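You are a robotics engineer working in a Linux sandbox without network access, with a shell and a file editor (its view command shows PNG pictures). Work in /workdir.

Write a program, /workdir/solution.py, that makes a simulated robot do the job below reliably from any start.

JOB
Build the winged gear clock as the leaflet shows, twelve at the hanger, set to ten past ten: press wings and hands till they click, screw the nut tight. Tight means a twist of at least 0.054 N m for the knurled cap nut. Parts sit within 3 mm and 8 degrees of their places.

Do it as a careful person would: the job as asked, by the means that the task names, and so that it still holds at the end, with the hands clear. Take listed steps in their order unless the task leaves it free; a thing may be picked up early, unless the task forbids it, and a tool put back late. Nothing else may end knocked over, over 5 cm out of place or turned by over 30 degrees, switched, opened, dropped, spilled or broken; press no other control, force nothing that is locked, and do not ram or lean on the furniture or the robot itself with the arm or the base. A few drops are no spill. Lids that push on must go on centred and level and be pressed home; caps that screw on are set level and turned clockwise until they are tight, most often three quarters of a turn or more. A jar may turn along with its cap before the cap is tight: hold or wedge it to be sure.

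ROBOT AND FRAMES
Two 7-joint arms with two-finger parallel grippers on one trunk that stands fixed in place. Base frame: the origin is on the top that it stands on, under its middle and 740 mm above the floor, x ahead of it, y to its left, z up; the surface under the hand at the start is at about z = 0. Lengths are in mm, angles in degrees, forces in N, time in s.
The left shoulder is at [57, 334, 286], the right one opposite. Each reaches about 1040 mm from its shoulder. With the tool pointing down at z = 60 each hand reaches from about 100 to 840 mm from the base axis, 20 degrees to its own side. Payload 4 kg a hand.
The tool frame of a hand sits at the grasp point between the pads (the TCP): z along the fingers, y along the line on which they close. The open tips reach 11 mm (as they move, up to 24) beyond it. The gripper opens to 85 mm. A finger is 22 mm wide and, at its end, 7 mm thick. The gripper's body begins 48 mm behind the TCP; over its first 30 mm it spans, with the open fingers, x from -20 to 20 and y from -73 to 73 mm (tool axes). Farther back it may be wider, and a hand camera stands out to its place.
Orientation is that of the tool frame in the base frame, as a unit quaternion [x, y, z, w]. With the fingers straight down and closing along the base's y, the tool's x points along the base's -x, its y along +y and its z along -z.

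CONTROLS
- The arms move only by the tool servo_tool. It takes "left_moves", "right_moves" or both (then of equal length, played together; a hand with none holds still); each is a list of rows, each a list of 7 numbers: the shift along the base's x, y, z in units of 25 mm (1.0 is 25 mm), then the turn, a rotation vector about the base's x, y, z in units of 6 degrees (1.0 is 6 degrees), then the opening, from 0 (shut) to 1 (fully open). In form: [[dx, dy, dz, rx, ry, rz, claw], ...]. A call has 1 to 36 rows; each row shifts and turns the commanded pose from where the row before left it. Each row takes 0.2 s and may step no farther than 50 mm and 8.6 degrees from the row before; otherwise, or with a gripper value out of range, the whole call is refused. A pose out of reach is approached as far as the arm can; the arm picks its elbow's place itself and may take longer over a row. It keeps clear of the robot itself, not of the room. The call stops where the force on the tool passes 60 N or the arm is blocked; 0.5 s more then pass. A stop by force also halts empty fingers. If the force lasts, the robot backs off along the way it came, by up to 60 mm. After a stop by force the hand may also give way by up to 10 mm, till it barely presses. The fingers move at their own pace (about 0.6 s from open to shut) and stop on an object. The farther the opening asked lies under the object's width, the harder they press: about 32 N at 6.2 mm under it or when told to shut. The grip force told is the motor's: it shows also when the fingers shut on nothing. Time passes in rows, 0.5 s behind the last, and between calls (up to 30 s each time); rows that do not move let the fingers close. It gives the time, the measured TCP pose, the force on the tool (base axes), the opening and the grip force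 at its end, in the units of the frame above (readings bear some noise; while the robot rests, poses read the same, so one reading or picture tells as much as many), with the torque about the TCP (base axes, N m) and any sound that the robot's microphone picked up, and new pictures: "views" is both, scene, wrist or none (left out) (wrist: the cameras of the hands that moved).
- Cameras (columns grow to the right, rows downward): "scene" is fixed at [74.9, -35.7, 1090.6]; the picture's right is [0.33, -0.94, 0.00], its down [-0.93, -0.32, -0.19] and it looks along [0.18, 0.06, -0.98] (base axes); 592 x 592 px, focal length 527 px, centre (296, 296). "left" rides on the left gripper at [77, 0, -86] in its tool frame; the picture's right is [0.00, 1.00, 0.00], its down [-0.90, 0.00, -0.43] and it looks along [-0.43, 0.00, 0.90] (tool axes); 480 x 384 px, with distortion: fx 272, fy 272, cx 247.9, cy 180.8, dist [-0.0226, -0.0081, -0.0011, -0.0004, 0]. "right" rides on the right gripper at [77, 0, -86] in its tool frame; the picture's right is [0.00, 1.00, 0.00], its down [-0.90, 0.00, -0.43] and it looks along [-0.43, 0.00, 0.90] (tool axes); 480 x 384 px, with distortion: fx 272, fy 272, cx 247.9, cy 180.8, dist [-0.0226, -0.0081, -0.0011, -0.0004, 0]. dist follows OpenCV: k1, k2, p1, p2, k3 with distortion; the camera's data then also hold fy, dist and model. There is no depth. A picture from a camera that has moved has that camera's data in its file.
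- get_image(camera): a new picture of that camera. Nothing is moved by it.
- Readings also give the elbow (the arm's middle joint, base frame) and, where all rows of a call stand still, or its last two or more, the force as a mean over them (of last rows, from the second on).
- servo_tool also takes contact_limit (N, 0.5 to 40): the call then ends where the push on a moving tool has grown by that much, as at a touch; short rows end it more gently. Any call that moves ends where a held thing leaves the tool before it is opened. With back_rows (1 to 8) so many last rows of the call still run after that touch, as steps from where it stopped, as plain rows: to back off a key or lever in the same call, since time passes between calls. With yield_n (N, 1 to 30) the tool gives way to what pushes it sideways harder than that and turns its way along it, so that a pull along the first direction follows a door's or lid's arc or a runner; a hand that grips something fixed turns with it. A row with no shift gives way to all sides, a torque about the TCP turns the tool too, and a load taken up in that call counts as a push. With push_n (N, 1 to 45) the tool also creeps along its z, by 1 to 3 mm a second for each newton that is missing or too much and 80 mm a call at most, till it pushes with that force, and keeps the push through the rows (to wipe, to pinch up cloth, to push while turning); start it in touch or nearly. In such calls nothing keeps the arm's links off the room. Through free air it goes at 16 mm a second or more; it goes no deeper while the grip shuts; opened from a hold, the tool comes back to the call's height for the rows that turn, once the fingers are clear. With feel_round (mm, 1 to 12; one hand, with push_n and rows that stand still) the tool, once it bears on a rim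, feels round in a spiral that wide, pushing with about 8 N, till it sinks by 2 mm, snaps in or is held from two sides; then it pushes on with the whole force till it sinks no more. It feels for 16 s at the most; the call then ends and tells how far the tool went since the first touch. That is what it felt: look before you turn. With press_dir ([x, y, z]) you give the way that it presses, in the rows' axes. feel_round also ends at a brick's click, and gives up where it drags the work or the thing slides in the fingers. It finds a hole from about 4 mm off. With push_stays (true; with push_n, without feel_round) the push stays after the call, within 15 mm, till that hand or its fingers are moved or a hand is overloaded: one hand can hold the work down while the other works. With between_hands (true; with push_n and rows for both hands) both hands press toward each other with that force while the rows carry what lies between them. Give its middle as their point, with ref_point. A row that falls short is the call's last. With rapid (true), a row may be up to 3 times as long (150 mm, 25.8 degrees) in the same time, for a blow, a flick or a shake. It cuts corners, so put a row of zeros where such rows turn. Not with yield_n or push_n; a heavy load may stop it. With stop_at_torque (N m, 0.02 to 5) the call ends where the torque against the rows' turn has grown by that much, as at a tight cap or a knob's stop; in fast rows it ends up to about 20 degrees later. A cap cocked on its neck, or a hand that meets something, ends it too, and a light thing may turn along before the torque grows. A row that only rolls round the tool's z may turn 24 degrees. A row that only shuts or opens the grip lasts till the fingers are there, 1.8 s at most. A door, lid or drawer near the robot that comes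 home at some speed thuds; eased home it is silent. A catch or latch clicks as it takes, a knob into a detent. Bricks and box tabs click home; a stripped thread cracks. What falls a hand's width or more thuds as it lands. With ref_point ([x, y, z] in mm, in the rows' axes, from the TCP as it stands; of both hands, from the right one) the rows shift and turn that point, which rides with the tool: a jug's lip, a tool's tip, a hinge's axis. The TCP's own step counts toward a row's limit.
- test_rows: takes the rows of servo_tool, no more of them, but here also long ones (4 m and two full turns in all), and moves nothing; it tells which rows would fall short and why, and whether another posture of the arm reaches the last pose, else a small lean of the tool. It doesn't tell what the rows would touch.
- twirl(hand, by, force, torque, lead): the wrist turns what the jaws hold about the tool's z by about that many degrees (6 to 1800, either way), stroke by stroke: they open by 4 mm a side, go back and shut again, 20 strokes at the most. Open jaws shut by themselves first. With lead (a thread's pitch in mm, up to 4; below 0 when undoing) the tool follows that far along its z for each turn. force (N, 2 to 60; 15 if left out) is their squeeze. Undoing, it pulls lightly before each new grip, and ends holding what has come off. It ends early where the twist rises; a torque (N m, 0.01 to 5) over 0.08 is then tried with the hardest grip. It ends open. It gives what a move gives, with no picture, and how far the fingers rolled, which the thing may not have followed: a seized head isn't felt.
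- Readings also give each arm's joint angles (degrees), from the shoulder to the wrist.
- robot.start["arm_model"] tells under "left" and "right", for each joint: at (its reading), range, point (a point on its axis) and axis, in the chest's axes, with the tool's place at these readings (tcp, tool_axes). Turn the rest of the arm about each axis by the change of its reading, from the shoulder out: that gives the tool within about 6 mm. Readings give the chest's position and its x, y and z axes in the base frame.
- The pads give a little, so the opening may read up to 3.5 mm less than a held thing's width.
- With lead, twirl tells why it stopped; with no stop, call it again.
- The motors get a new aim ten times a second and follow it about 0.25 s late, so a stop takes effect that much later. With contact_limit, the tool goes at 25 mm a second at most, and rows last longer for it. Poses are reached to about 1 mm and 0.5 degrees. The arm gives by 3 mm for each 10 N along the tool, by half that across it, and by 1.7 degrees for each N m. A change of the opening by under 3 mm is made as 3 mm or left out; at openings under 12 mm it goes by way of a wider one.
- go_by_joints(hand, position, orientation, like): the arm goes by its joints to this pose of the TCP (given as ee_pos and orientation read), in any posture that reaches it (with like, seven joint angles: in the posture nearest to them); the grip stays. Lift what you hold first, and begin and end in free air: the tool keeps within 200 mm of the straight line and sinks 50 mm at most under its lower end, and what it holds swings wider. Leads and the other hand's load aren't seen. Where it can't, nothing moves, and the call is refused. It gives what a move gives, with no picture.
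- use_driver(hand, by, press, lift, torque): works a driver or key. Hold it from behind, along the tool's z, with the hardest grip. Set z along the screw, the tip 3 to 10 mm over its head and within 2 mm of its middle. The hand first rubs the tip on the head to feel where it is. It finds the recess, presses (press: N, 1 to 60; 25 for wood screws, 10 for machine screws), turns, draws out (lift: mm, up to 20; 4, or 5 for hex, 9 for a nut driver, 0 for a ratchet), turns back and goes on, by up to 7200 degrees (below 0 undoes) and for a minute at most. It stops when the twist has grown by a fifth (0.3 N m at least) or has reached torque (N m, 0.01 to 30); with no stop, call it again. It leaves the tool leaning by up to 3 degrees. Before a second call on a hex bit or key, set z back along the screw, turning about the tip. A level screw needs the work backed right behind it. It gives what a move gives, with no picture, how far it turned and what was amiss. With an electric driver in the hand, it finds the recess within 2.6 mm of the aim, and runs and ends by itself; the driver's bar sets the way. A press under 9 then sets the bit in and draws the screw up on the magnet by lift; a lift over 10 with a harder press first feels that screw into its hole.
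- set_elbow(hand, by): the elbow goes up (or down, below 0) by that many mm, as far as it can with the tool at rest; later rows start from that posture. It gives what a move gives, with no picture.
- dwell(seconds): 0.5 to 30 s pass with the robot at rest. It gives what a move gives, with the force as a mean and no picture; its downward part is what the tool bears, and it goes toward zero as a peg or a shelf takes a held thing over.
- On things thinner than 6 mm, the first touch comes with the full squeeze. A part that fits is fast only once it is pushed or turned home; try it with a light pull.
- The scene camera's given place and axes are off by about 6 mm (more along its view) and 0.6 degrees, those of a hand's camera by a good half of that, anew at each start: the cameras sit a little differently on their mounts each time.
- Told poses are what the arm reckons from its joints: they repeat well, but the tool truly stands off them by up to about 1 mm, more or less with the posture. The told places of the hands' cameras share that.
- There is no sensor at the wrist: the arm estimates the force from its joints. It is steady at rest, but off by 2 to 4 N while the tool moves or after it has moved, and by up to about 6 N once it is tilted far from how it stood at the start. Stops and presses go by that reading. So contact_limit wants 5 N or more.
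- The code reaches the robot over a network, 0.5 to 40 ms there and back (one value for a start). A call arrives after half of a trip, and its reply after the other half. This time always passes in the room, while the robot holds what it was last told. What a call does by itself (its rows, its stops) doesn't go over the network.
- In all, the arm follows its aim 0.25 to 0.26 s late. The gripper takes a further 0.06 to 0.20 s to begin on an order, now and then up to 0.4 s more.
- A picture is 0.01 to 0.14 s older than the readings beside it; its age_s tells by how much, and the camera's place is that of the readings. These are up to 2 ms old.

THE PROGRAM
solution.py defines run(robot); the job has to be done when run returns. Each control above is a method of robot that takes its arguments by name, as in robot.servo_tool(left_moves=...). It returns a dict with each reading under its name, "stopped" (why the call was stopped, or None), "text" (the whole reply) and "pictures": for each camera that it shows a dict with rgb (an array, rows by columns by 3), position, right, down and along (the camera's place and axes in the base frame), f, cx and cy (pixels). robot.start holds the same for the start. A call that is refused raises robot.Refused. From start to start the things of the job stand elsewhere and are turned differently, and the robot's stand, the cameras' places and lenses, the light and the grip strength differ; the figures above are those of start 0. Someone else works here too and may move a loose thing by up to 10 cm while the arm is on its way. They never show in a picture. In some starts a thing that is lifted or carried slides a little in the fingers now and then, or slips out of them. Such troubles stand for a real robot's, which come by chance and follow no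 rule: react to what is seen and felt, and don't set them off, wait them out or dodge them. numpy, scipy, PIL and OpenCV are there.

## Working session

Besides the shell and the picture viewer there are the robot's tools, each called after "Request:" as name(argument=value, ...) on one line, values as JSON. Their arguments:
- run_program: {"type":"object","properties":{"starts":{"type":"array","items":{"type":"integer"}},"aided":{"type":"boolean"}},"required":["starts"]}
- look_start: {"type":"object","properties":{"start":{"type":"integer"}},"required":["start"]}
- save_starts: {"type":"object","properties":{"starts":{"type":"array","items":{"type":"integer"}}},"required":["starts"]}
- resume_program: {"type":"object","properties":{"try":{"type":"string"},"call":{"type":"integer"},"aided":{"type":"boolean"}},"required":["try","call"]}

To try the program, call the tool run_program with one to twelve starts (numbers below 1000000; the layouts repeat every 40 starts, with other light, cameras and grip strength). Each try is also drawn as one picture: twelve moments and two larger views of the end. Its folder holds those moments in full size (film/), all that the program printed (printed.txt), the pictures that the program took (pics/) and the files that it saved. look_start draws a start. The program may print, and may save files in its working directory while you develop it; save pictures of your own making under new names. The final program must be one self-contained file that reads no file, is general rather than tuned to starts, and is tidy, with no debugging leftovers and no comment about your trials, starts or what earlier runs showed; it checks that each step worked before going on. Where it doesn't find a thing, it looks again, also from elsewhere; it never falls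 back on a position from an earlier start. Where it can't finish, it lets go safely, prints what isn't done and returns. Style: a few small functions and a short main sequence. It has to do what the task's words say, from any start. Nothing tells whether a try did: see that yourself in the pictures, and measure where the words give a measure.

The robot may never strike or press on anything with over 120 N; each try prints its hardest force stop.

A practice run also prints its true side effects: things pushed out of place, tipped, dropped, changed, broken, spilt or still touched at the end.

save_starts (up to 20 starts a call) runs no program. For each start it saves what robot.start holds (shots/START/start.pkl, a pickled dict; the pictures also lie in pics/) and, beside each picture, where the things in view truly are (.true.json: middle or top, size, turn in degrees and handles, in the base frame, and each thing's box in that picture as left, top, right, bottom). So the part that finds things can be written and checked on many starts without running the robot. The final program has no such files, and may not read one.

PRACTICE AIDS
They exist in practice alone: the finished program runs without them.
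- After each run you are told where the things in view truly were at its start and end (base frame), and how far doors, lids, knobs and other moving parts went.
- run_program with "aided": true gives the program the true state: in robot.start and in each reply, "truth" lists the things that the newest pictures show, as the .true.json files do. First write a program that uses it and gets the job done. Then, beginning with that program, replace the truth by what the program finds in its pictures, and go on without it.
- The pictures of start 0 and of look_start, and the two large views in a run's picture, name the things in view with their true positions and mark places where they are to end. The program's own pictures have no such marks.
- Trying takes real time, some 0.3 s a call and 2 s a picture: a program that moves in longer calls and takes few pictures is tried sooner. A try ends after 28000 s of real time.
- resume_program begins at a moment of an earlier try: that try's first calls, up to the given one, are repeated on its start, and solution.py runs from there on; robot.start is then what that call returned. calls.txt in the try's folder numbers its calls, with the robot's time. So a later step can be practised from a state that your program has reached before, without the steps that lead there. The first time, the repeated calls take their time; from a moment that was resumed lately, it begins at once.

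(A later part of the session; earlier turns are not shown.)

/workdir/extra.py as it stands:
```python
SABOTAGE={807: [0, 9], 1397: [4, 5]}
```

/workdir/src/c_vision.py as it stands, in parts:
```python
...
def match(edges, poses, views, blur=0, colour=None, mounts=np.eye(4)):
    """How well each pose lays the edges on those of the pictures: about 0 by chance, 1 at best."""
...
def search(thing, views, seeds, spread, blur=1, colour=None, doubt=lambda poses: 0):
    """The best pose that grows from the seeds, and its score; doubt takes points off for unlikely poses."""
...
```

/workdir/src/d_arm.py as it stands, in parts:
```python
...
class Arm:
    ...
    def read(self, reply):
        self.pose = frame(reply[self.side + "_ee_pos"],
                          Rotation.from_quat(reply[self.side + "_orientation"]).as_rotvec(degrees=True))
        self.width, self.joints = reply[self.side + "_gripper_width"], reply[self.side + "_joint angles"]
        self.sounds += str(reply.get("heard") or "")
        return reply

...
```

```bash
cd /workdir; cat > t45.py <<'E'
import re,sys,glob,collections
S=collections.defaultdict(list)
for f in sorted(glob.glob('runs/%s*/printed.txt'%sys.argv[1])):
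    st=f.split('start')[1].split('/')[0]; part=None; o=''
    for l in open(f):
        m=re.search(r'=========== (.*)',l)
        if m: part=m[1]; S[part].append(st+':')
        if not part: continue
        e=''
        if re.search(r' take $',l): e='T'
        elif 'set_down' in l: e='S'
        elif 'FEEL' in l: e='f'
        elif 'HEARD snap' in l: e='!'
        elif 'HEARD' in l: e='~'
        elif re.search(r' press $',l): e='P'
        elif 'turn_true' in l: e='R'
        elif ' hunt ' in l: e='H'
        elif ' drag ' in l: e='D'
        elif 'MOVED' in l: e='M'
        elif "'push_n'" in l and 'nut' not in part: e='p'+re.search(r"'push_n': (\d+)",l)[1]
        elif 'misfit' in l and ('wing' in part or 'hand' in part):
            m=re.search(r'\[ *(\S+) +(\S+) +(\S+) *\] tilt',l); e='(z%s)'%m[3] if m else '(None)'
        elif l.startswith(part): e='{'+l.split(': ')[1].strip()[:22]+'}'
        S[part][-1]+=e
for k,v in S.items(): print(k,' '.join(v))
E
python t45.py 016; sed -n '/=== left wing/,/=== right wing/p' runs/016_start10/printed.txt | grep -v "recognise\|see_plaque" | tail -32 | cut -c1-150
```

```text
steel gear 1:T 10:T 12:T{the arm stopped on its}HT{the arm stopped on its}HTSTST 19:T 20:T 24:T 25:TM 27:T 3:T 30:T 37:T 4:TST
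copper gear 1:T 10:T 12:T 19:T 20:T 24:T 25:T 27:T 3:T 30:Tf 37:T 4:T
brass gear 1:T 10:T{it is not in the finge}TH{it lay elsewhere}T 12:T{the arm stopped on its}HT{the arm stopped on its}HT 19:T 20:T 24:T 25:T{it is not in the finge}TH{it lay elsewhere}T 27:T 3:T 30:T 37:T 4:T
numeral ring 1:T 10:T 12:T 19:T 20:T{the arm stopped on its}HT 24:T{it is not in the finge}HT 25:T 27:T 3:T 30:T{it is not in the finge}HT 37:Tf 4:T
left wing 1:Tp16(z0.8)Pp20!p32(z-0.5) 10:Tfp16M(z1.1)R(z0.5)Pp20!p32(z0.1) 12:T!f(z-0.5) 19:Tp16(z2.1)Pp20!p32(z0.6) 20:Tp16(z3.4)P!p20(z1.9) 24:Tf!p16(z-0.3) 25:T!p16(z-1.6) 27:T{the arm stopped on its}HTfp16(z1.6)P!p20(z0.1) 3:Tp16(z2.9)P!p20(z1.4) 30:T{the arm stopped on its}HTp16(z0.7)Pp20!p32(z-2.) 37:Tp16(z1.2)P!p20(z-0.9) 4:Tf!p16(z1.4)
right wing 1:Tf!p16(z0.) 10:Tp16(z1.3)Pp20!p32(z0.2) 12:Tp16(z1.7)Pp20!p32(z-0.6) 19:Tfp16M(z2.)R(z1.1)Pp20!p32(z-0.3) 20:T!p16(z-0.5) 24:Tfp16(z0.5)Pp20!p32(z0.1) 25:TSTS~{the arm stopped on its}TH{it lay elsewhere}TSTH{it lay elsewhere}Tfp16(z3.4)P!p20(z1.9) 27:T{the arm stopped on its}HTfp16(z2.3)Pp20!p32(z-0.3) 3:Tfp16(z2.5)Pp20!p32(z1.5) 30:Tfp16M(z1.7)R(z0.8)Pp20!p32(z0.2) 37:Tp16(z1.)P!p20(z0.9) 4:Tfp16(z2.7)R(z2.7)Pp20!p32(z1.9)
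black gear 1:T 10:T 12:T 19:Tf 20:T 24:T 25:T 27:T 3:T 30:T 37:T 4:T
verdigris gear 1:T 10:T 12:T 19:T 20:T 24:T 25:T 27:T 3:T 30:T 37:T 4:T
hour hand 1:Tfp16(z1.9)P!p20(z1.2) 10:T!(z0.7) 12:T!(z0.5) 19:T!f(z0.4) 20:T!p16(z1.1) 24:T!(z-0.5) 25:T!(z1.2) 27:T!p16(z1.4) 3:T!(z0.4) 30:T!(z0.2) 37:HTST!p16(z-0.2) 4:T!f(z1.5)
minute hand 1:HTST!(z1.) 10:Tf!(z0.4) 12:TH{it lay elsewhere}T!(z2.4) 19:T!f(z1.4) 20:T!(z2.6) 24:T{the arm stopped on its}HTSTf!(z1.3) 25:T!(z-0.4) 27:T!(z-0.) 3:TD{there was no way to ta}TST!f(z0.5) 30:T!(z1.7) 37:Tf!(z1.4) 4:T!(z0.8)
cap nut 1:T 10:T 12:T 19:TST 20:T 24:T 25:T 27:TST{it is not in the finge}ST 3:T 30:TST 37:TST{the arm stopped on its}HT 4:T
 355   732  install =========== left wing
 355   732   take 
 355   732    plan #74 left lean -0 hub [ 0.   0.  24.1] seat
 366   754    confirm #76 left 0.33 [397.8 185.8  14.4] tilt 1 err [0.6 0.3 0.8] t1/0 y2
 366   754    plan #76 left lean -0 hub [ 0.  -0.  23.1] seat
 372   765    move #77 {'contact_limit': 8}  off [-0.1 -0.1  0.3] F [0.4 0.3 0.2]
 373   766    move #77 shut 16.0
 374   767   put_on 
 377   772     fit_held #78 0.29 hub [-0.1 -0.2 23. ] turned [0.  0.6 0.8] w 16.0 | on seat [-0.6  0.6 62.2] -0.7 err [0.6 1.3 0.9] t1/1 y0
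 378   773     move #78 {'contact_limit': 8}  off [-0.2  0.7 -0.1] F [-0.5 -0.2  0.1]
 379   776     move #78 {'contact_limit': 8}  off [-0.9  0.7  0.3] F [0.7 0.9 1.2]
 380   776     fit_held #79 0.29 hub [ 0.  -0.4 23.1] turned [0.1 0.5 0.6] w 16.0 | on seat [-0.4  1.1 13.2] 0.1 err [0.9 0.7 0.4] t0/1 y-0
 381   777     move #79 {'contact_limit': 8}  off [-0.6  0.3  0.3] F [0.8 0.9 1.4]
 382   778     move #79 {'contact_limit': 8}  off [-0.6  0.3  0.2] F [0.8 0.9 1.3]
 383   779    move #79 {'contact_limit': 6} touch off [ 0.3 -0.   7. ] F [-0.8  0.   0.9]
 384   796    move #79 FEEL ['the left tool went since the first touch: [-1.0, 6.0, -0.4]'] w 16.0
 385   798    move #79 {'push_n': 16, 'press_dir': [0, 0, -1]}  off [-0.4 -0.2 -0.9] F [-0.7 -0.4 15.4]
 409   840    misfit #85 left wing 0.34 [1.1 0.2 1.1] tilt 5.9 yaw 5.9 err [ 0.3  1.5 -0.4] t6/6 y1
 409   840    turn_true 
 413   847     move #85 {'contact_limit': 8}  off [-0.1  0.6 -0.7] F [1.4 0.5 0.2]
 414   848     move #85 shut 16.3
 425   867    misfit #87 left wing 0.30 [-0.2  1.2  0.5] tilt 4.1 yaw -1.0 err [-0.8  2.6 -0.4] t4/5 y-1
 425   867    press 
 428   871     move #87 shut 0.0
 431   876     move #88 {'contact_limit': 6} touch off [ 0.2 -1.   2.9] F [-0.4 -0.1  2.5]
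 432   877     move #88 {'push_n': 20, 'press_dir': [0, 0, -1]}  off [-0.1 -1.2 -1.3] F [-1.5  4.  19.9]
 433   879     HEARD snap
 433   879     move #88 {'push_n': 32, 'press_dir': [0, 0, -1]}  off [-0.1  0.3 -1. ] F [-3.5  9.3 31.5]
 442   889    misfit #90 left wing 0.33 [1.1 0.6 0.1] tilt 1.5 yaw 0.1 err [ 0.5  1.5 -0.3] t1/0 y1
 442   889  install =========== right wing
```

```bash
cd /workdir; cat > t46.py <<'E'
import re,sys,glob,collections
S=collections.defaultdict(list); stops=collections.Counter()
for f in sorted(glob.glob('runs/%s*/printed.txt'%sys.argv[1])):
    st=f.split('start')[1].split('/')[0]; part=None; L=open(f).read().split('\n'); ctx=''
    for i,l in enumerate(L):
        m=re.search(r'=========== (.*)',l)
        if m: part=m[1]
        m=re.search(r' (take|put_on|press|screw|set_down|turn_true|drag) $',l)
        if m: ctx=m[1]
        if 'STOPPED' in l: stops[ctx+': '+re.sub(r'row \d+|left|right|\d+','',l.split('STOPPED')[1])[:90]]+=1
        m=re.search(r"'contact_limit': 6\} (touch)? off \[ *(\S+) +(\S+) +(\S+) *\]",l)
        if m and ctx=='put_on':
            nxt=' '.join(L[i+1:i+3]); f=re.search(r'first touch: \[(.*?)\]',nxt)
            S[part.split()[-1] if 'hand' not in part else part].append('%.1f%s'%(float(m[4])-3,'!' if 'snap' in L[i-1] else '')+('f[%s]'%f[1].replace(' ','') if f else ''))
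for k,v in S.items(): print(k,' '.join(sorted(v,key=lambda s:float(re.match(r'-?[\d.]+',s)[0]))))
for k,v in stops.items(): print(v,k)
E
python t46.py 016; grep -B7 "the arm stopped on its" runs/016_start12/printed.txt | cut -c1-150 | head -18
```

```text
gear -0.7 -0.6 -0.5 -0.4 -0.3 -0.2 -0.2 -0.2 -0.1 -0.1 -0.1 0.0 0.0 0.0 0.1 0.1 0.1 0.1 0.2 0.2 0.2 0.2 0.3 0.4 0.4 0.4 0.5 0.6 0.6 0.6 0.6 0.7 0.7 0.7 0.7 0.7 0.7 0.8 0.9 1.0 1.0 1.0 1.2 1.3 1.3 1.3 1.3 1.4 1.4 1.5 1.5 1.5 1.7 1.8 1.8 1.9 2.7 4.7 10.1f[-1.5,0.7,-11.0] 10.2f[-2.2,-0.8,-0.2]
ring -0.8 -0.7 -0.5 -0.5 -0.4 -0.3 -0.2 -0.1 0.2 0.4 1.8 2.0 3.2f[-1.5,5.7,0.4]
wing -0.4 -0.2 0.2 0.4 0.5 0.6 0.9 1.1 2.1 2.2 3.2 4.0f[-1.0,6.0,-0.4] 4.8f[-3.2,-1.2,-1.0] 4.8f[-7.5,-3.9,0.1] 5.0f[-4.4,5.7,-1.0] 5.2f[2.7,4.0,-0.7] 5.2f[-4.3,-1.0,-0.5] 5.5f[0.4,0.5,-0.6] 5.5f[-6.2,6.3,-0.4] 6.1f[3.2,3.2,-0.1] 6.4f[-1.4,0.5,-5.4] 7.2f[0.5,-2.4,-5.3] 7.9f[-2.9,-1.4,-6.6] 8.9f[3.3,0.4,-5.4]
hour hand -0.5 -0.3! 0.2! 0.4! 0.8! 0.9! 0.9! 1.2 2.1 6.0f[-0.1,-0.2,-1.3] 6.9f[-0.3,0.1,-2.0] 25.4f[-0.3,-0.5,-6.6]
minute hand 0.3! 0.4! 1.1! 1.5! 2.4 3.4 4.8 5.9f[1.8,-6.2,0.1] 7.4f[1.8,1.2,0.1] 12.2f[0.2,-1.6,-0.1] 16.2f[-1.3,-0.3,-15.7] 16.7f[1.4,-0.2,-16.6]
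nut -0.1 0.1 0.2 0.2 0.3 0.3 0.3 0.6 0.9 1.1 1.2 1.2
10 put_on:  servo_tool stopped in  ( hand): the held thing  the tool; the commanded pose is now the m
2 set_down:  servo_tool stopped in  ( hand): the held thing  the tool; the commanded pose is now the m
1 take:  servo_tool stopped in  ( hand): the held thing  the tool; the commanded pose is now the m
 159   371     recognise #35 [ 387. -210.   15.] ['steel 0.35', 'black 0.21-'] missing 0
 159   371    confirm #35 left 0.35 [ 386.4 -211.3   15.1] tilt 0 err [ 0.4 -0.3  1.1] t0/0 y0
 159   371    plan #35 left lean -0 hub [ 4.   0.  23.1] seat
 165   387    move #36 {'contact_limit': 8}  off [-0.1 -0.3 -0.1] F [-0.6  0.4  0.1]
 166   388    move #36 shut 12.7
 167   389   put_on 
 168   390     STOPPED servo_tool stopped in row 8 (left hand): the held thing left the tool; the commanded pose is now the measured one
steel gear: the arm stopped on its way
--
 199   451     recognise #44 [324. -63.   7.] ['^steel 0.13-', 'steel 0.36', 'black 0.21-', 'hour  0.13-', 'cap n 0.24'] missing 0
 199   451    confirm #44 left 0.36 [323.8 -62.5   6.8] tilt 0 err [ 0.8 -0.5  0.8] t0/0 y-0
 199   451    plan #44 left lean -0 hub [ 4.   0.  23.1] seat
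 205   475    move #45 {'contact_limit': 8}  off [0.4 0.7 0.2] F [0.3 0.6 1.4]
 206   476    move #45 shut 14.0
 207   476   put_on 
 208   478     STOPPED servo_tool stopped in row 5 (left hand): the held thing left the tool; the commanded pose is now the measured one
steel gear: the arm stopped on its way
--
```

```bash
cd /workdir; ls; cat mk.sh; cat hooks.py; wc -l src/*.py
```

```text
R0.pkl
R1.pkl
ba.py
ba4.pkl
ba4L.pkl
baL.py
body.py
cond.sh
dev.py
ed.py
extra.py
fits.pkl
geo.pkl
geo.py
geo2.pkl
geo2.py
hooks.py
kin0.py
lib0.py
mech.py
mech2.py
mk.sh
o0.txt
o1.txt
o4.txt
pics
runs
sab.py
sh1.py
shots
solution.py
src
src_old1
src_old2
src_old3
src_old4
start0
t1.py
t10.py
t10b.py
t11.py
t12.py
t13.py
t14.py
t15.py
t16.py
t17.py
t18.py
t19.py
t2.py
t20.py
t21.py
t22.py
t3.py
t30.py
t31.py
t32.py
t33.py
t34.py
t35.py
t36.py
t37.py
t38.py
t39.py
t4.py
t40.py
t41.py
t42.py
t43.py
t44.py
t45.py
t46.py
t5.py
t6.py
t7.py
t8.py
t9.py
tab.py
tools.py
v
wingfit.pkl
wings.pkl
#!/bin/bash
cd /workdir; cat src/[a-g]_*.py > solution.py; [ "$1" = clean ] || cat hooks.py extra.py >> solution.py; python -c "import solution" && wc -l solution.py


# ================================================================ practice logging
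import pickle, time, traceback, types
np.set_printoptions(precision=1, suppress=True, linewidth=200)
NAME={'brass gear':'large brass gear','black gear':'small black gear','cap nut':'knurled cap nut'}
OFF={'left wing':(25,-17),'right wing':(-25,-17),'hour hand':(0,-18.5),'minute hand':(0,-29.5)}
LOG=[]; TRUTH={}; STATE=types.SimpleNamespace(tag='',t=0,calls=0,bench=None,depth=0,drift=0)
def say(*a): print('%4d %5.0f'%(STATE.calls,STATE.t),' '*STATE.depth,*a)
def perr(p,P):
    t=TRUTH.get(NAME.get(p.name,p.name)); o=OFF.get(p.name,(0,0))
    if t is None or P is None: return ''
    return 'err %s t%.0f/%d y%.0f'%(apply(P,[[-o[0],-o[1],p.hub.height/2]])[0]-t['centre'],tilt_of(P),t['tilt'],wrap(yaw_of(P)-t['yaw'],360/p.symmetry)*(t['tilt']<60 and 'cap' not in p.name))
class Spy:
    def __init__(self,robot): self.r=robot; self.start=robot.start; self.Refused=robot.Refused
    def __getattr__(self,name):
        def call(**k):
            STATE.calls+=1
            if STATE.t>3600 or time.time()-STATE.t0>4500: raise TimeoutError
            try: r=getattr(self.r,name)(**k)
            except self.Refused as e: say('REFUSED',name,str(e)[:200]); raise
            STATE.t=r.get('time_s',STATE.t)
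            if name=='get_image':
                TRUTH.update({t['name']:t for t in r.get('truth',[])}); B=STATE.bench; A=B.arms[k['camera']=='right']
                pic=dict(r['pictures'][A.side]); pic['rgb']=cv2.imencode('.png',pic['rgb'])[1]
                LOG.append(dict(name=STATE.tag,side=A.side,pic=pic,pose=A.pose,width=A.width,truth=r.get('truth',[]),call=STATE.calls,
                                poses={t.name:t.pose for t in B.things()},seated=[p.name for p in B.parts if p.seated]))
            if r.get('heard'): say('HEARD',r['heard'])
            if r.get('stopped') and 'as was asked' not in r['stopped'] and name!='twirl' and 'feel_round' not in k: say('STOPPED',name,r['stopped'][:160])
            if name=='twirl': say('twirl',r['stopped'],[l for l in r['text'].split('\n') if l.startswith(('fingers','strokes'))],r[k['hand']+'_ee_pos'])
            return r
        return call
def wrapf(owner,name,before=None,after=None):
    g=globals(); old=g[name] if owner is None else getattr(owner,name)
    def new(*a,**k):
        tag=STATE.tag
        if before: STATE.tag=tag+'/'+name; m=before(*a,**k); say(name,m) if m is not None else 0; STATE.depth+=1
        try: r=old(*a,**k)
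        finally:
            if before: STATE.tag=tag; STATE.depth-=1
        if after: m=after(r,*a,**k); say(name,'#%d'%(len(LOG)-1),m) if m is not None else 0
        return r
    if owner is None: g[name]=new
    else: setattr(owner,name,new)
def _init(r,b,robot): STATE.bench=b
wrapf(Bench,'__init__',None,_init)
def _inst(b,p): STATE.tag=p.name; return '=========== '+p.name
wrapf(None,'install',_inst)
for n in ('take','put_on','set_down','press','screw','turn_true','drag'): wrapf(None,n,lambda *a:'')
for n in ('line_up','inspect'): wrapf(None,n,lambda *a:None)
wrapf(Bench,'hunt',lambda b,p,n:'%s near %s'%(p.name,n))
wrapf(Bench,'confirm',lambda *a:None,lambda r,b,p,a:'%s %.2f %s tilt %.0f %s'%(b.arm.side,p.score,p.place,tilt_of(p.pose),perr(p,p.pose)))
wrapf(Bench,'adjust',lambda *a:None,lambda r,b,a:'%s %s %s %s'%(a.side,origin(a.mount),turn_of(a.mount).round(2),[round(float(match(b.plaque.edges,b.plaque.pose[None],[v])[0]),2) for v in r]))
wrapf(Bench,'plan',None,lambda r,b,p:'NONE' if r[0] is None else '%s lean %.0f hub %s %s'%(r[0].side,lean_in(r[1]),origin(inv(r[1])@frame((0,0,p.hub.height/2))),'seat' if r[2] is not None else 'STAGE'))
_fl=fit_lying; FL=[]
def fit_lying(p,V,spot,sup,*o):
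    r=_fl(p,V,spot,sup,*o)
    if r[1]>.12: FL.append('%s%s %.2f%s'%('^'*len(o),p.name[:5],r[1],'' if is_whole(p,r[0],V) else '-'))
    return r
def _rec(r,b,V,spot): m='%s %s missing %d'%(spot.round(),FL,len(b.missing())); FL.clear(); return m
wrapf(Bench,'recognise',None,_rec)
_search=search
def search(thing,*a,**k):
    r=_search(thing,*a,**k); STATE.score=r[1]; return r
def _fp(r,b,V):
    t=TRUTH.get('clock plaque'); P=b.plaque.pose
    return '%.2f %s %.1f %s'%(STATE.score,origin(P),yaw_of(P),'' if r else 'MOVED')+(' err %s %.0f'%((apply(P,[[0,9,32]])[0]-t['centre'])[:2],wrap(yaw_of(P)-t['yaw'])) if t else '')
wrapf(Bench,'see_plaque',None,_fp)
def _tr(r,A,goal,*a,**k):
    d=np.array(A.joints)-A.posture(A.pose)[0]; off=length(origin(A.pose)-origin(A.aim)); STATE.drift=max(STATE.drift,abs(A.joints[2]))
    if abs(A.joints[2])>25 or off>2.5: return '%s JOINTS %s off %.1f at %s elbow %s'%(A.side,np.array(A.joints),off,origin(A.pose),A.last[A.side+'_elbow'])
wrapf(Arm,'travel',None,_tr)
wrapf(Bench,'see_ring',None,lambda r,b,*a:'%.2f %s'%(STATE.score,perr(b.ring,b.ring.pose)))
def _fh(r,p,g,v):
    hub=frame(np.r_[unit(origin(g)[:2])*p.band,p.hub.height/2]); d=inv(g)@r[0]; P=v.tool@inv(r[0])
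    return '%.2f hub %s turned %s w %.1f | on seat %s %.1f %s'%(r[1],origin(inv(r[0])@hub),turn_of(inv(d)),v.arm.width,origin(inv(STATE.bench.plaque.pose@p.seat)@P),wrap(yaw_of(inv(STATE.bench.plaque.pose@p.seat)@P),360/p.symmetry),perr(p,P))
wrapf(None,'fit_held',None,_fh)
wrapf(Bench,'misfit',None,lambda r,b,p,V:'%s %.2f %s'%(p.name,STATE.score,'None' if r is None else '%s tilt %.1f yaw %.1f %s'%(origin(r),tilt_of(r),wrap(yaw_of(r),360/p.symmetry),perr(p,b.plaque.pose@p.seat@r))))
def _mv(r,A,*P,**k):
    off=length(origin(A.pose)-origin(A.aim))
    if r and off>2.5 and P and len(P)==2 and P[0] is P[1]: return 'LAG %s %s'%(origin(A.pose)-origin(A.aim),[l[:200] for l in A.last['text'].split('\n') if not l.startswith(('left_','right_','chest','time_s'))])
    if 'feel_round' in k: return 'FEEL %s w %.1f'%([l[:90] for l in A.last['text'].split('\n') if 'first touch' in l or l.startswith('stopped')][:2],A.width)
    if 'contact_limit' in k or 'push_n' in k: return '%s %s off %s F %s'%(k,'' if r else 'touch',origin(A.pose)-origin(P[-1]),np.array(A.last[A.side+'_ft_force']))
    if k.get('opening')==0: return 'shut %.1f'%A.width
def _rd(r,A,reply): A.last=reply
wrapf(Arm,'read',None,_rd); wrapf(Arm,'move',None,_mv)
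_prep=Bench.prepare; _stand=stand_poses
def prepare(b):
    global stand_poses
    _prep(b); todo=SABOTAGE.get(STATE.key,())
    def flipped(spots,part,grasps,lean):
        out=[]
        for l in -41,64:
            tools=spin(l+0*lean_in(grasps),1)@DOWN; poses=tools@inv(grasps); low=apply(poses,part.corners)[...,2].min(1)
            floor=np.minimum(low,apply(tools,[(x,0,finger_drop(part.handle.width)) for x in (-13,13)])[...,2].min(1)-1.6)
            tools=moved(tools,-np.c_[apply(poses,[part.middle])[:,0,:2],floor])
            out.append(((frame(spots)[:,None]@spin(np.arange(0,360,45))).reshape(-1,1,4,4)@tools,((180-tilt_of(poses))/20)**2+(low-floor)/4))
        return np.vstack([o[0] for o in out]),np.vstack([np.broadcast_to(o[1],o[0].shape[:2]) for o in out])
    for i in todo:
        p=b.parts[i]; STATE.tag='sabotage'; say('SABOTAGE',p.name); stand_poses=flipped; plan=b.plan
        def forced(p):
            p.handle=p.hub; r=min(((*b.best_move(p,a,*list_grasps(p,p.hub),False),a) for a in b.arms),key=lambda r:r[0]); return r[3],r[1],None
        b.plan=forced
        try:
            g,_=take(b,p); A=b.arm; A.rise(20); c,_,E=b.best_move(p,A,g[None],0,False,held=True)
            A.travel(moved(E@g,30*UP)); A.feel(moved(E@g,-4*UP)); o=E[:3,2]*(1,1,0); A.move(moved(A.aim,6*o))
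            A.move(moved(A.aim,6*o),moved(A.aim,14*o),moved(A.aim,22*o),opening=p.handle.width+PLAY); release(A,p); p.pose=E
            b.plan=plan; stand_poses=_stand; b.confirm(p,A)
        except Setback as e: say('sabotage',e); b.let_go(p)
        b.plan=plan; stand_poses=_stand
        say('SABOTAGED',p.name,TRUTH.get(NAME.get(p.name,p.name),{}).get('tilt'))
Bench.prepare=prepare
SABOTAGE={}
_run=run
def run(robot):
    t0=STATE.t0=time.time(); STATE.key=int(abs(robot.start['pictures']['scene']['position'][0])*10)
    try: _run(Spy(robot))
    except Exception: traceback.print_exc(file=__import__('sys').stdout)
    pickle.dump(dict(log=LOG,mounts={a.side:a.mount for a in STATE.bench.arms}),open('log.pkl','wb'))
    say('drift',STATE.drift,'pictures',len(LOG),'real %.0f cpu %.0f'%(time.time()-t0,time.process_time()))
   84 src/a_base.py
  229 src/b_shapes.py
  276 src/c_vision.py
  171 src/d_arm.py
   86 src/e_plan.py
  300 src/f_bench.py
  251 src/g_main.py
 1397 total
```

```bash
cd /workdir; cat src/g_main.py
```

```text
# ---------------------------------------------------------------- handling the parts

TRIES = 12
NUT_TORQUE = 0.09


def check_grip(arm, part):
    if abs(arm.width - part.handle.width + 0.5) > 3:
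        raise Setback("it is not in the fingers")


def drag(bench, part):
    """Pulls a part that is hard to take toward open ground, with the shut finger tips on its highest point."""
    points, away = apply(part.pose, part.points), part.place - bench.plaque.place
    tops = points[points[:, 2] > points[:, 2].max() - 1]
    top = tops[length(tops - tops.mean(0)).argmin()]
    way = unit((away if length(away) < 150 else bench.free_spots(part)[0] - part.place) * (1, 1, 0))
    shift, yaw = combinations((0, 6, 10), range(0, 360, 15))
    poses = frame(top + finger_drop(0) * UP) @ spin(yaw) @ frame(np.outer(shift, (1, 0, 0))) @ DOWN
    arm, pose = bench.best_pose(poses, shift / 5, Room(0, 0), but=[part])
    arm.travel(moved(pose, 15 * UP), 0)
    arm.feel(moved(pose, -5 * UP))
    arm.feel(moved(arm.aim, 35 * way), 15)
    arm.rise(30)
    part.pose = moved(part.pose, 20 * way)


def take(bench, part):
    """Shuts the fingers on the part; returns the grasp, and the seat if the grasp suits one."""
    views = bench.confirm(part, bench.plan(part)[0])
    arm, grasp, seat = bench.plan(part)
    if arm is None:
        drag(bench, part)
        raise Setback("there was no way to take it")
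    across = (part.pose @ grasp)[:3, 1]
    back = unit(UP - across[2] * across)
    bench.use(arm).travel(moved(part.pose @ grasp, 50 * back), part.handle.width + PLAY)
    view = arm.view()
    if match(part.edges, part.pose[None], [view], 1, part.colour)[0] < 0.1:
        raise Setback("it has been moved")
    part.pose, _ = search(part, views + [view], part.pose[None], 0.6 * FLAT + (0, 0, 0.6, 0, 0, 0), 0, part.colour)
    arm.reach(moved(part.pose @ grasp, 35 * back))
    part.handled = True
    short = arm.feel(part.pose @ grasp, 8)
    if short > 2.5:
        part.bumps += 1
        if part.bumps % 2 == 0:
            drag(bench, part)
        raise Setback("the fingers met something")
    arm.move(moved(arm.aim, (short > 0) * back), opening=0)
    if arm.width < 3:
        part.misses.append(part.place)
    check_grip(arm, part)
    arm.load = np.vstack([FINGER_TIPS, apply(inv(grasp), part.corners)])
    return grasp, seat


def release(arm, part):
    arm.move(opening=part.handle.width + PLAY)
    arm.load = FINGER_TIPS
    arm.move(moved(arm.aim, -8 * arm.aim[:3, 2]), moved(arm.aim, 40 * UP - 8 * arm.aim[:3, 2]))


def set_down(bench, part, grasp, came_from):
    """Stands the held part on a free spot, from where it can be taken in a better way.
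    A part that leans is let go on the move, so that it topples onto its foot."""
    arm = bench.arm
    cost, _, spot = min((bench.best_move(part, arm, grasp[None], 0, False, held=True) for _ in range(3)), key=first)
    part.pose = spot if cost < np.inf else came_from
    arm.travel(moved(part.pose @ grasp, 30 * UP))
    arm.feel(moved(part.pose @ grasp, -6 * UP))
    over = -part.pose[:3, 2] * (1, 1, 0) * (cost < np.inf)
    arm.move(moved(arm.aim, 4 * over))
    arm.move(moved(arm.aim, 4 * over), moved(arm.aim, 10 * over), moved(arm.aim, 14 * over), opening=part.handle.width + PLAY)
    release(arm, part)


def line_up(bench, part, planned, seat):
    """Brings the held part just over its seat, steering by the hand's camera; returns the tool's pose with the part seated."""
    arm, grasp, seen = bench.arm, planned, 0
    for _ in range(6):
        end = bench.plaque.pose @ seat @ grasp
        above = moved(end, (part.sink + 6) * UP)
        if seen:
            arm.feel(moved(above, (arm.aim[2, 3] - above[2, 3]).clip(0) * UP), 8)
            arm.feel(above, 8)
        else:
            arm.travel(arm.aloft(end))
        if seen == 2:
            return end
        check_grip(arm, part)
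        view = arm.view()
        grasp, _ = fit_held(part, planned, view)
        part.pose = arm.pose @ inv(grasp)
        seen = seen + 1 if bench.see_plaque([view]) else 0
        if tilt_of(grasp @ inv(planned)) > 20 or not seen and arm.strain(bench.plaque.pose @ seat @ grasp) == np.inf:
            raise Setback("its seat is out of reach with this grasp")
    raise Setback("it could not be lined up")


def put_on(bench, part, grasp, seat):
    """Lowers the held part onto its pin, feeling round for that if need be, and pushes on what is to click."""
    arm = bench.arm
    for _ in range(3):
        end = line_up(bench, part, grasp, seat)
        down = end[2, 3] + min(5, 0.55 * part.sink)
        arm.feel(moved(end, -3 * UP))
        if arm.pose[2, 3] > down and not bench.clicked():
            check_grip(arm, part)
            arm.push(10, feel_round=3.5)
        if arm.pose[2, 3] < down or bench.clicked():
            if part.clicks and not bench.clicked():
                arm.push(16)
            part.pose, part.seated, part.fast = bench.plaque.pose @ seat, True, bench.clicked()
            return release(arm, part)
    raise Setback("it did not go onto its pin")


def carry(bench, part):
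    """Brings the part to its seat, or a step nearer to that."""
    grasp, seat = take(bench, part)
    arm, came_from = bench.arm, part.pose
    try:
        arm.rise(20)
        check_grip(arm, part)
        if seat is not None:
            return put_on(bench, part, grasp, seat)
    except Setback as setback:
        print(f"{part.name}: {setback}")
    if arm.width > 5:
        return set_down(bench, part, grasp, came_from)
    place, part.pose = origin(arm.pose), bench.plaque.pose @ part.seat
    bench.let_go(part)
    part.seated = length((place - origin(part.pose))[:2]) < 15
    if not part.seated:
        part.pose = None
        bench.hunt(part, place)


def hover(bench, part, tools, costs, opening):
    """Brings a hand over the seated part; returns the one of the tool poses (in the seat's frame) that it chose."""
    arm, pose = bench.best_pose(moved(bench.plaque.pose @ part.seat @ tools, 2 * UP), costs, Room(opening + 6, 16), but=[part])
    local = inv(bench.plaque.pose) @ moved(pose, -2 * UP)
    arm.travel(moved(pose, (110 - pose[2, 3]) * UP), opening)
    if not bench.see_plaque([arm.view()]):
        raise Setback("the plaque has been moved")
    pose = bench.plaque.pose @ local
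    arm.reach(moved(pose, (105 - pose[2, 3]) * UP))
    return pose


def press(bench, part):
    """Presses the hub home with the finger tips, either side of the arbor for a hand, till it clicks."""
    opening = 9 * (part.kind == "hand")
    yaw, lean = combinations(range(0, 360, 15), (0, 10, -10, 20, -20))
    tips = frame(np.c_[10 * np.sign(lean), 0 * lean, 0 * lean - finger_drop(opening)])
    pose = hover(bench, part, frame(part.hub.height * UP) @ spin(yaw) @ spin(lean, 1) @ DOWN @ tips, np.abs(lean) / 5, opening)
    arm = bench.arm
    if arm.feel(moved(pose, -2 * UP)) > 10:
        raise Setback("the fingers met something")
    for force in 20, 32, 45:
        if not bench.clicked():
            arm.push(force)
    part.fast = bench.clicked()
    arm.rise(40)


def screw(bench, part):
    """Turns the nut down its thread till it is tight."""
    yaw = np.arange(0, 360, 15)
    pose = hover(bench, part, frame((4 + finger_drop(part.hub.width)) * UP) @ spin(yaw) @ DOWN, 0, part.hub.width + PLAY)
    arm = bench.arm
    if arm.feel(pose, 8) > 2:
        raise Setback("the fingers met something")
    arm.move(opening=0)
    check_grip(arm, part)
    arm.push(8)
    part.fast = any(arm.twirl(1080, NUT_TORQUE) for _ in range(4)) and arm.twirl(180, NUT_TORQUE)
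    arm.rise(40)


def turn_true(bench, part, misfit):
    """Turns a seated part by its hub to where it should point."""
    seat, arm = bench.plaque.pose @ part.seat, bench.arm
    for arm in arm, bench.other(arm):
        cost, grasp, _ = bench.best_move(part, arm, *list_grasps(part, part.hub), True)
        if cost < np.inf:
            start = seat @ frame(misfit[2, 3] * UP) @ spin(yaw_of(misfit)) @ grasp
            bench.use(arm).travel(moved(start, 40 * UP), part.hub.width + PLAY)
            if arm.feel(start, 8) < 2.5:
                arm.move(opening=0)
                arm.move(*(seat @ spin(-yaw_of(misfit) * share) @ inv(seat) @ arm.aim for share in np.arange(1, 9) / 8))
            return release(arm, part)
    raise Setback("there is no way to take it")


def inspect(bench, part):
    """Looks at how the part sits and sets that right where it can; tells whether it sat as it should."""
    views = bench.look(origin(bench.plaque.pose @ part.seat), 190 if part.colour else 250)
    if not bench.see_plaque(views):
        return False
    misfit = bench.misfit(part, views)
    if misfit is not None:
        part.pose = bench.plaque.pose @ part.seat @ misfit
    if part.fast and (part.kind != "nut" or misfit is not None and misfit[2, 3] < -1.8):
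        return True
    aside, tilt, high = (3.3, 12, 6) if part.clicks else (2.2, 7, 3)
    if misfit is None or length(origin(misfit)[:2]) > aside or tilt_of(misfit) > tilt or misfit[2, 3] > high:
        part.seated = part.fast
        raise Setback("it is not on its seat")
    if part.symmetry == 1 and abs(yaw_of(misfit)) > 4:
        turn_true(bench, part, misfit)
    elif part.clicks:
        press(bench, part)
    elif part.kind == "nut":
        screw(bench, part)
    else:
        return True
    return False


def install(bench, part):
    """Gets the part onto its seat and makes it fast; tells whether that worked."""
    bench.hush()
    for _ in range(TRIES):
        try:
            if part.pose is None and not any(bench.hunt(part, bench.plaque.place) for _ in range(2)):
                return False
            if not part.seated:
                carry(bench, part)
            if part.seated and any(inspect(bench, part) for _ in range(3)):
                return True
        except (Setback, bench.robot.Refused) as setback:
            print(f"{part.name}: {setback}")
            bench.let_go(part)
    return False


def run(robot):
    bench = Bench(robot)
    left = list(bench.parts)
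    try:
        bench.prepare()
        while left and install(bench, left[0]):
            left.pop(0)
    except (Setback, robot.Refused) as setback:
        print(setback)
    bench.stand_back()
    print("Not done: " + ", ".join(part.name for part in left) if left else "The clock is built.")
```

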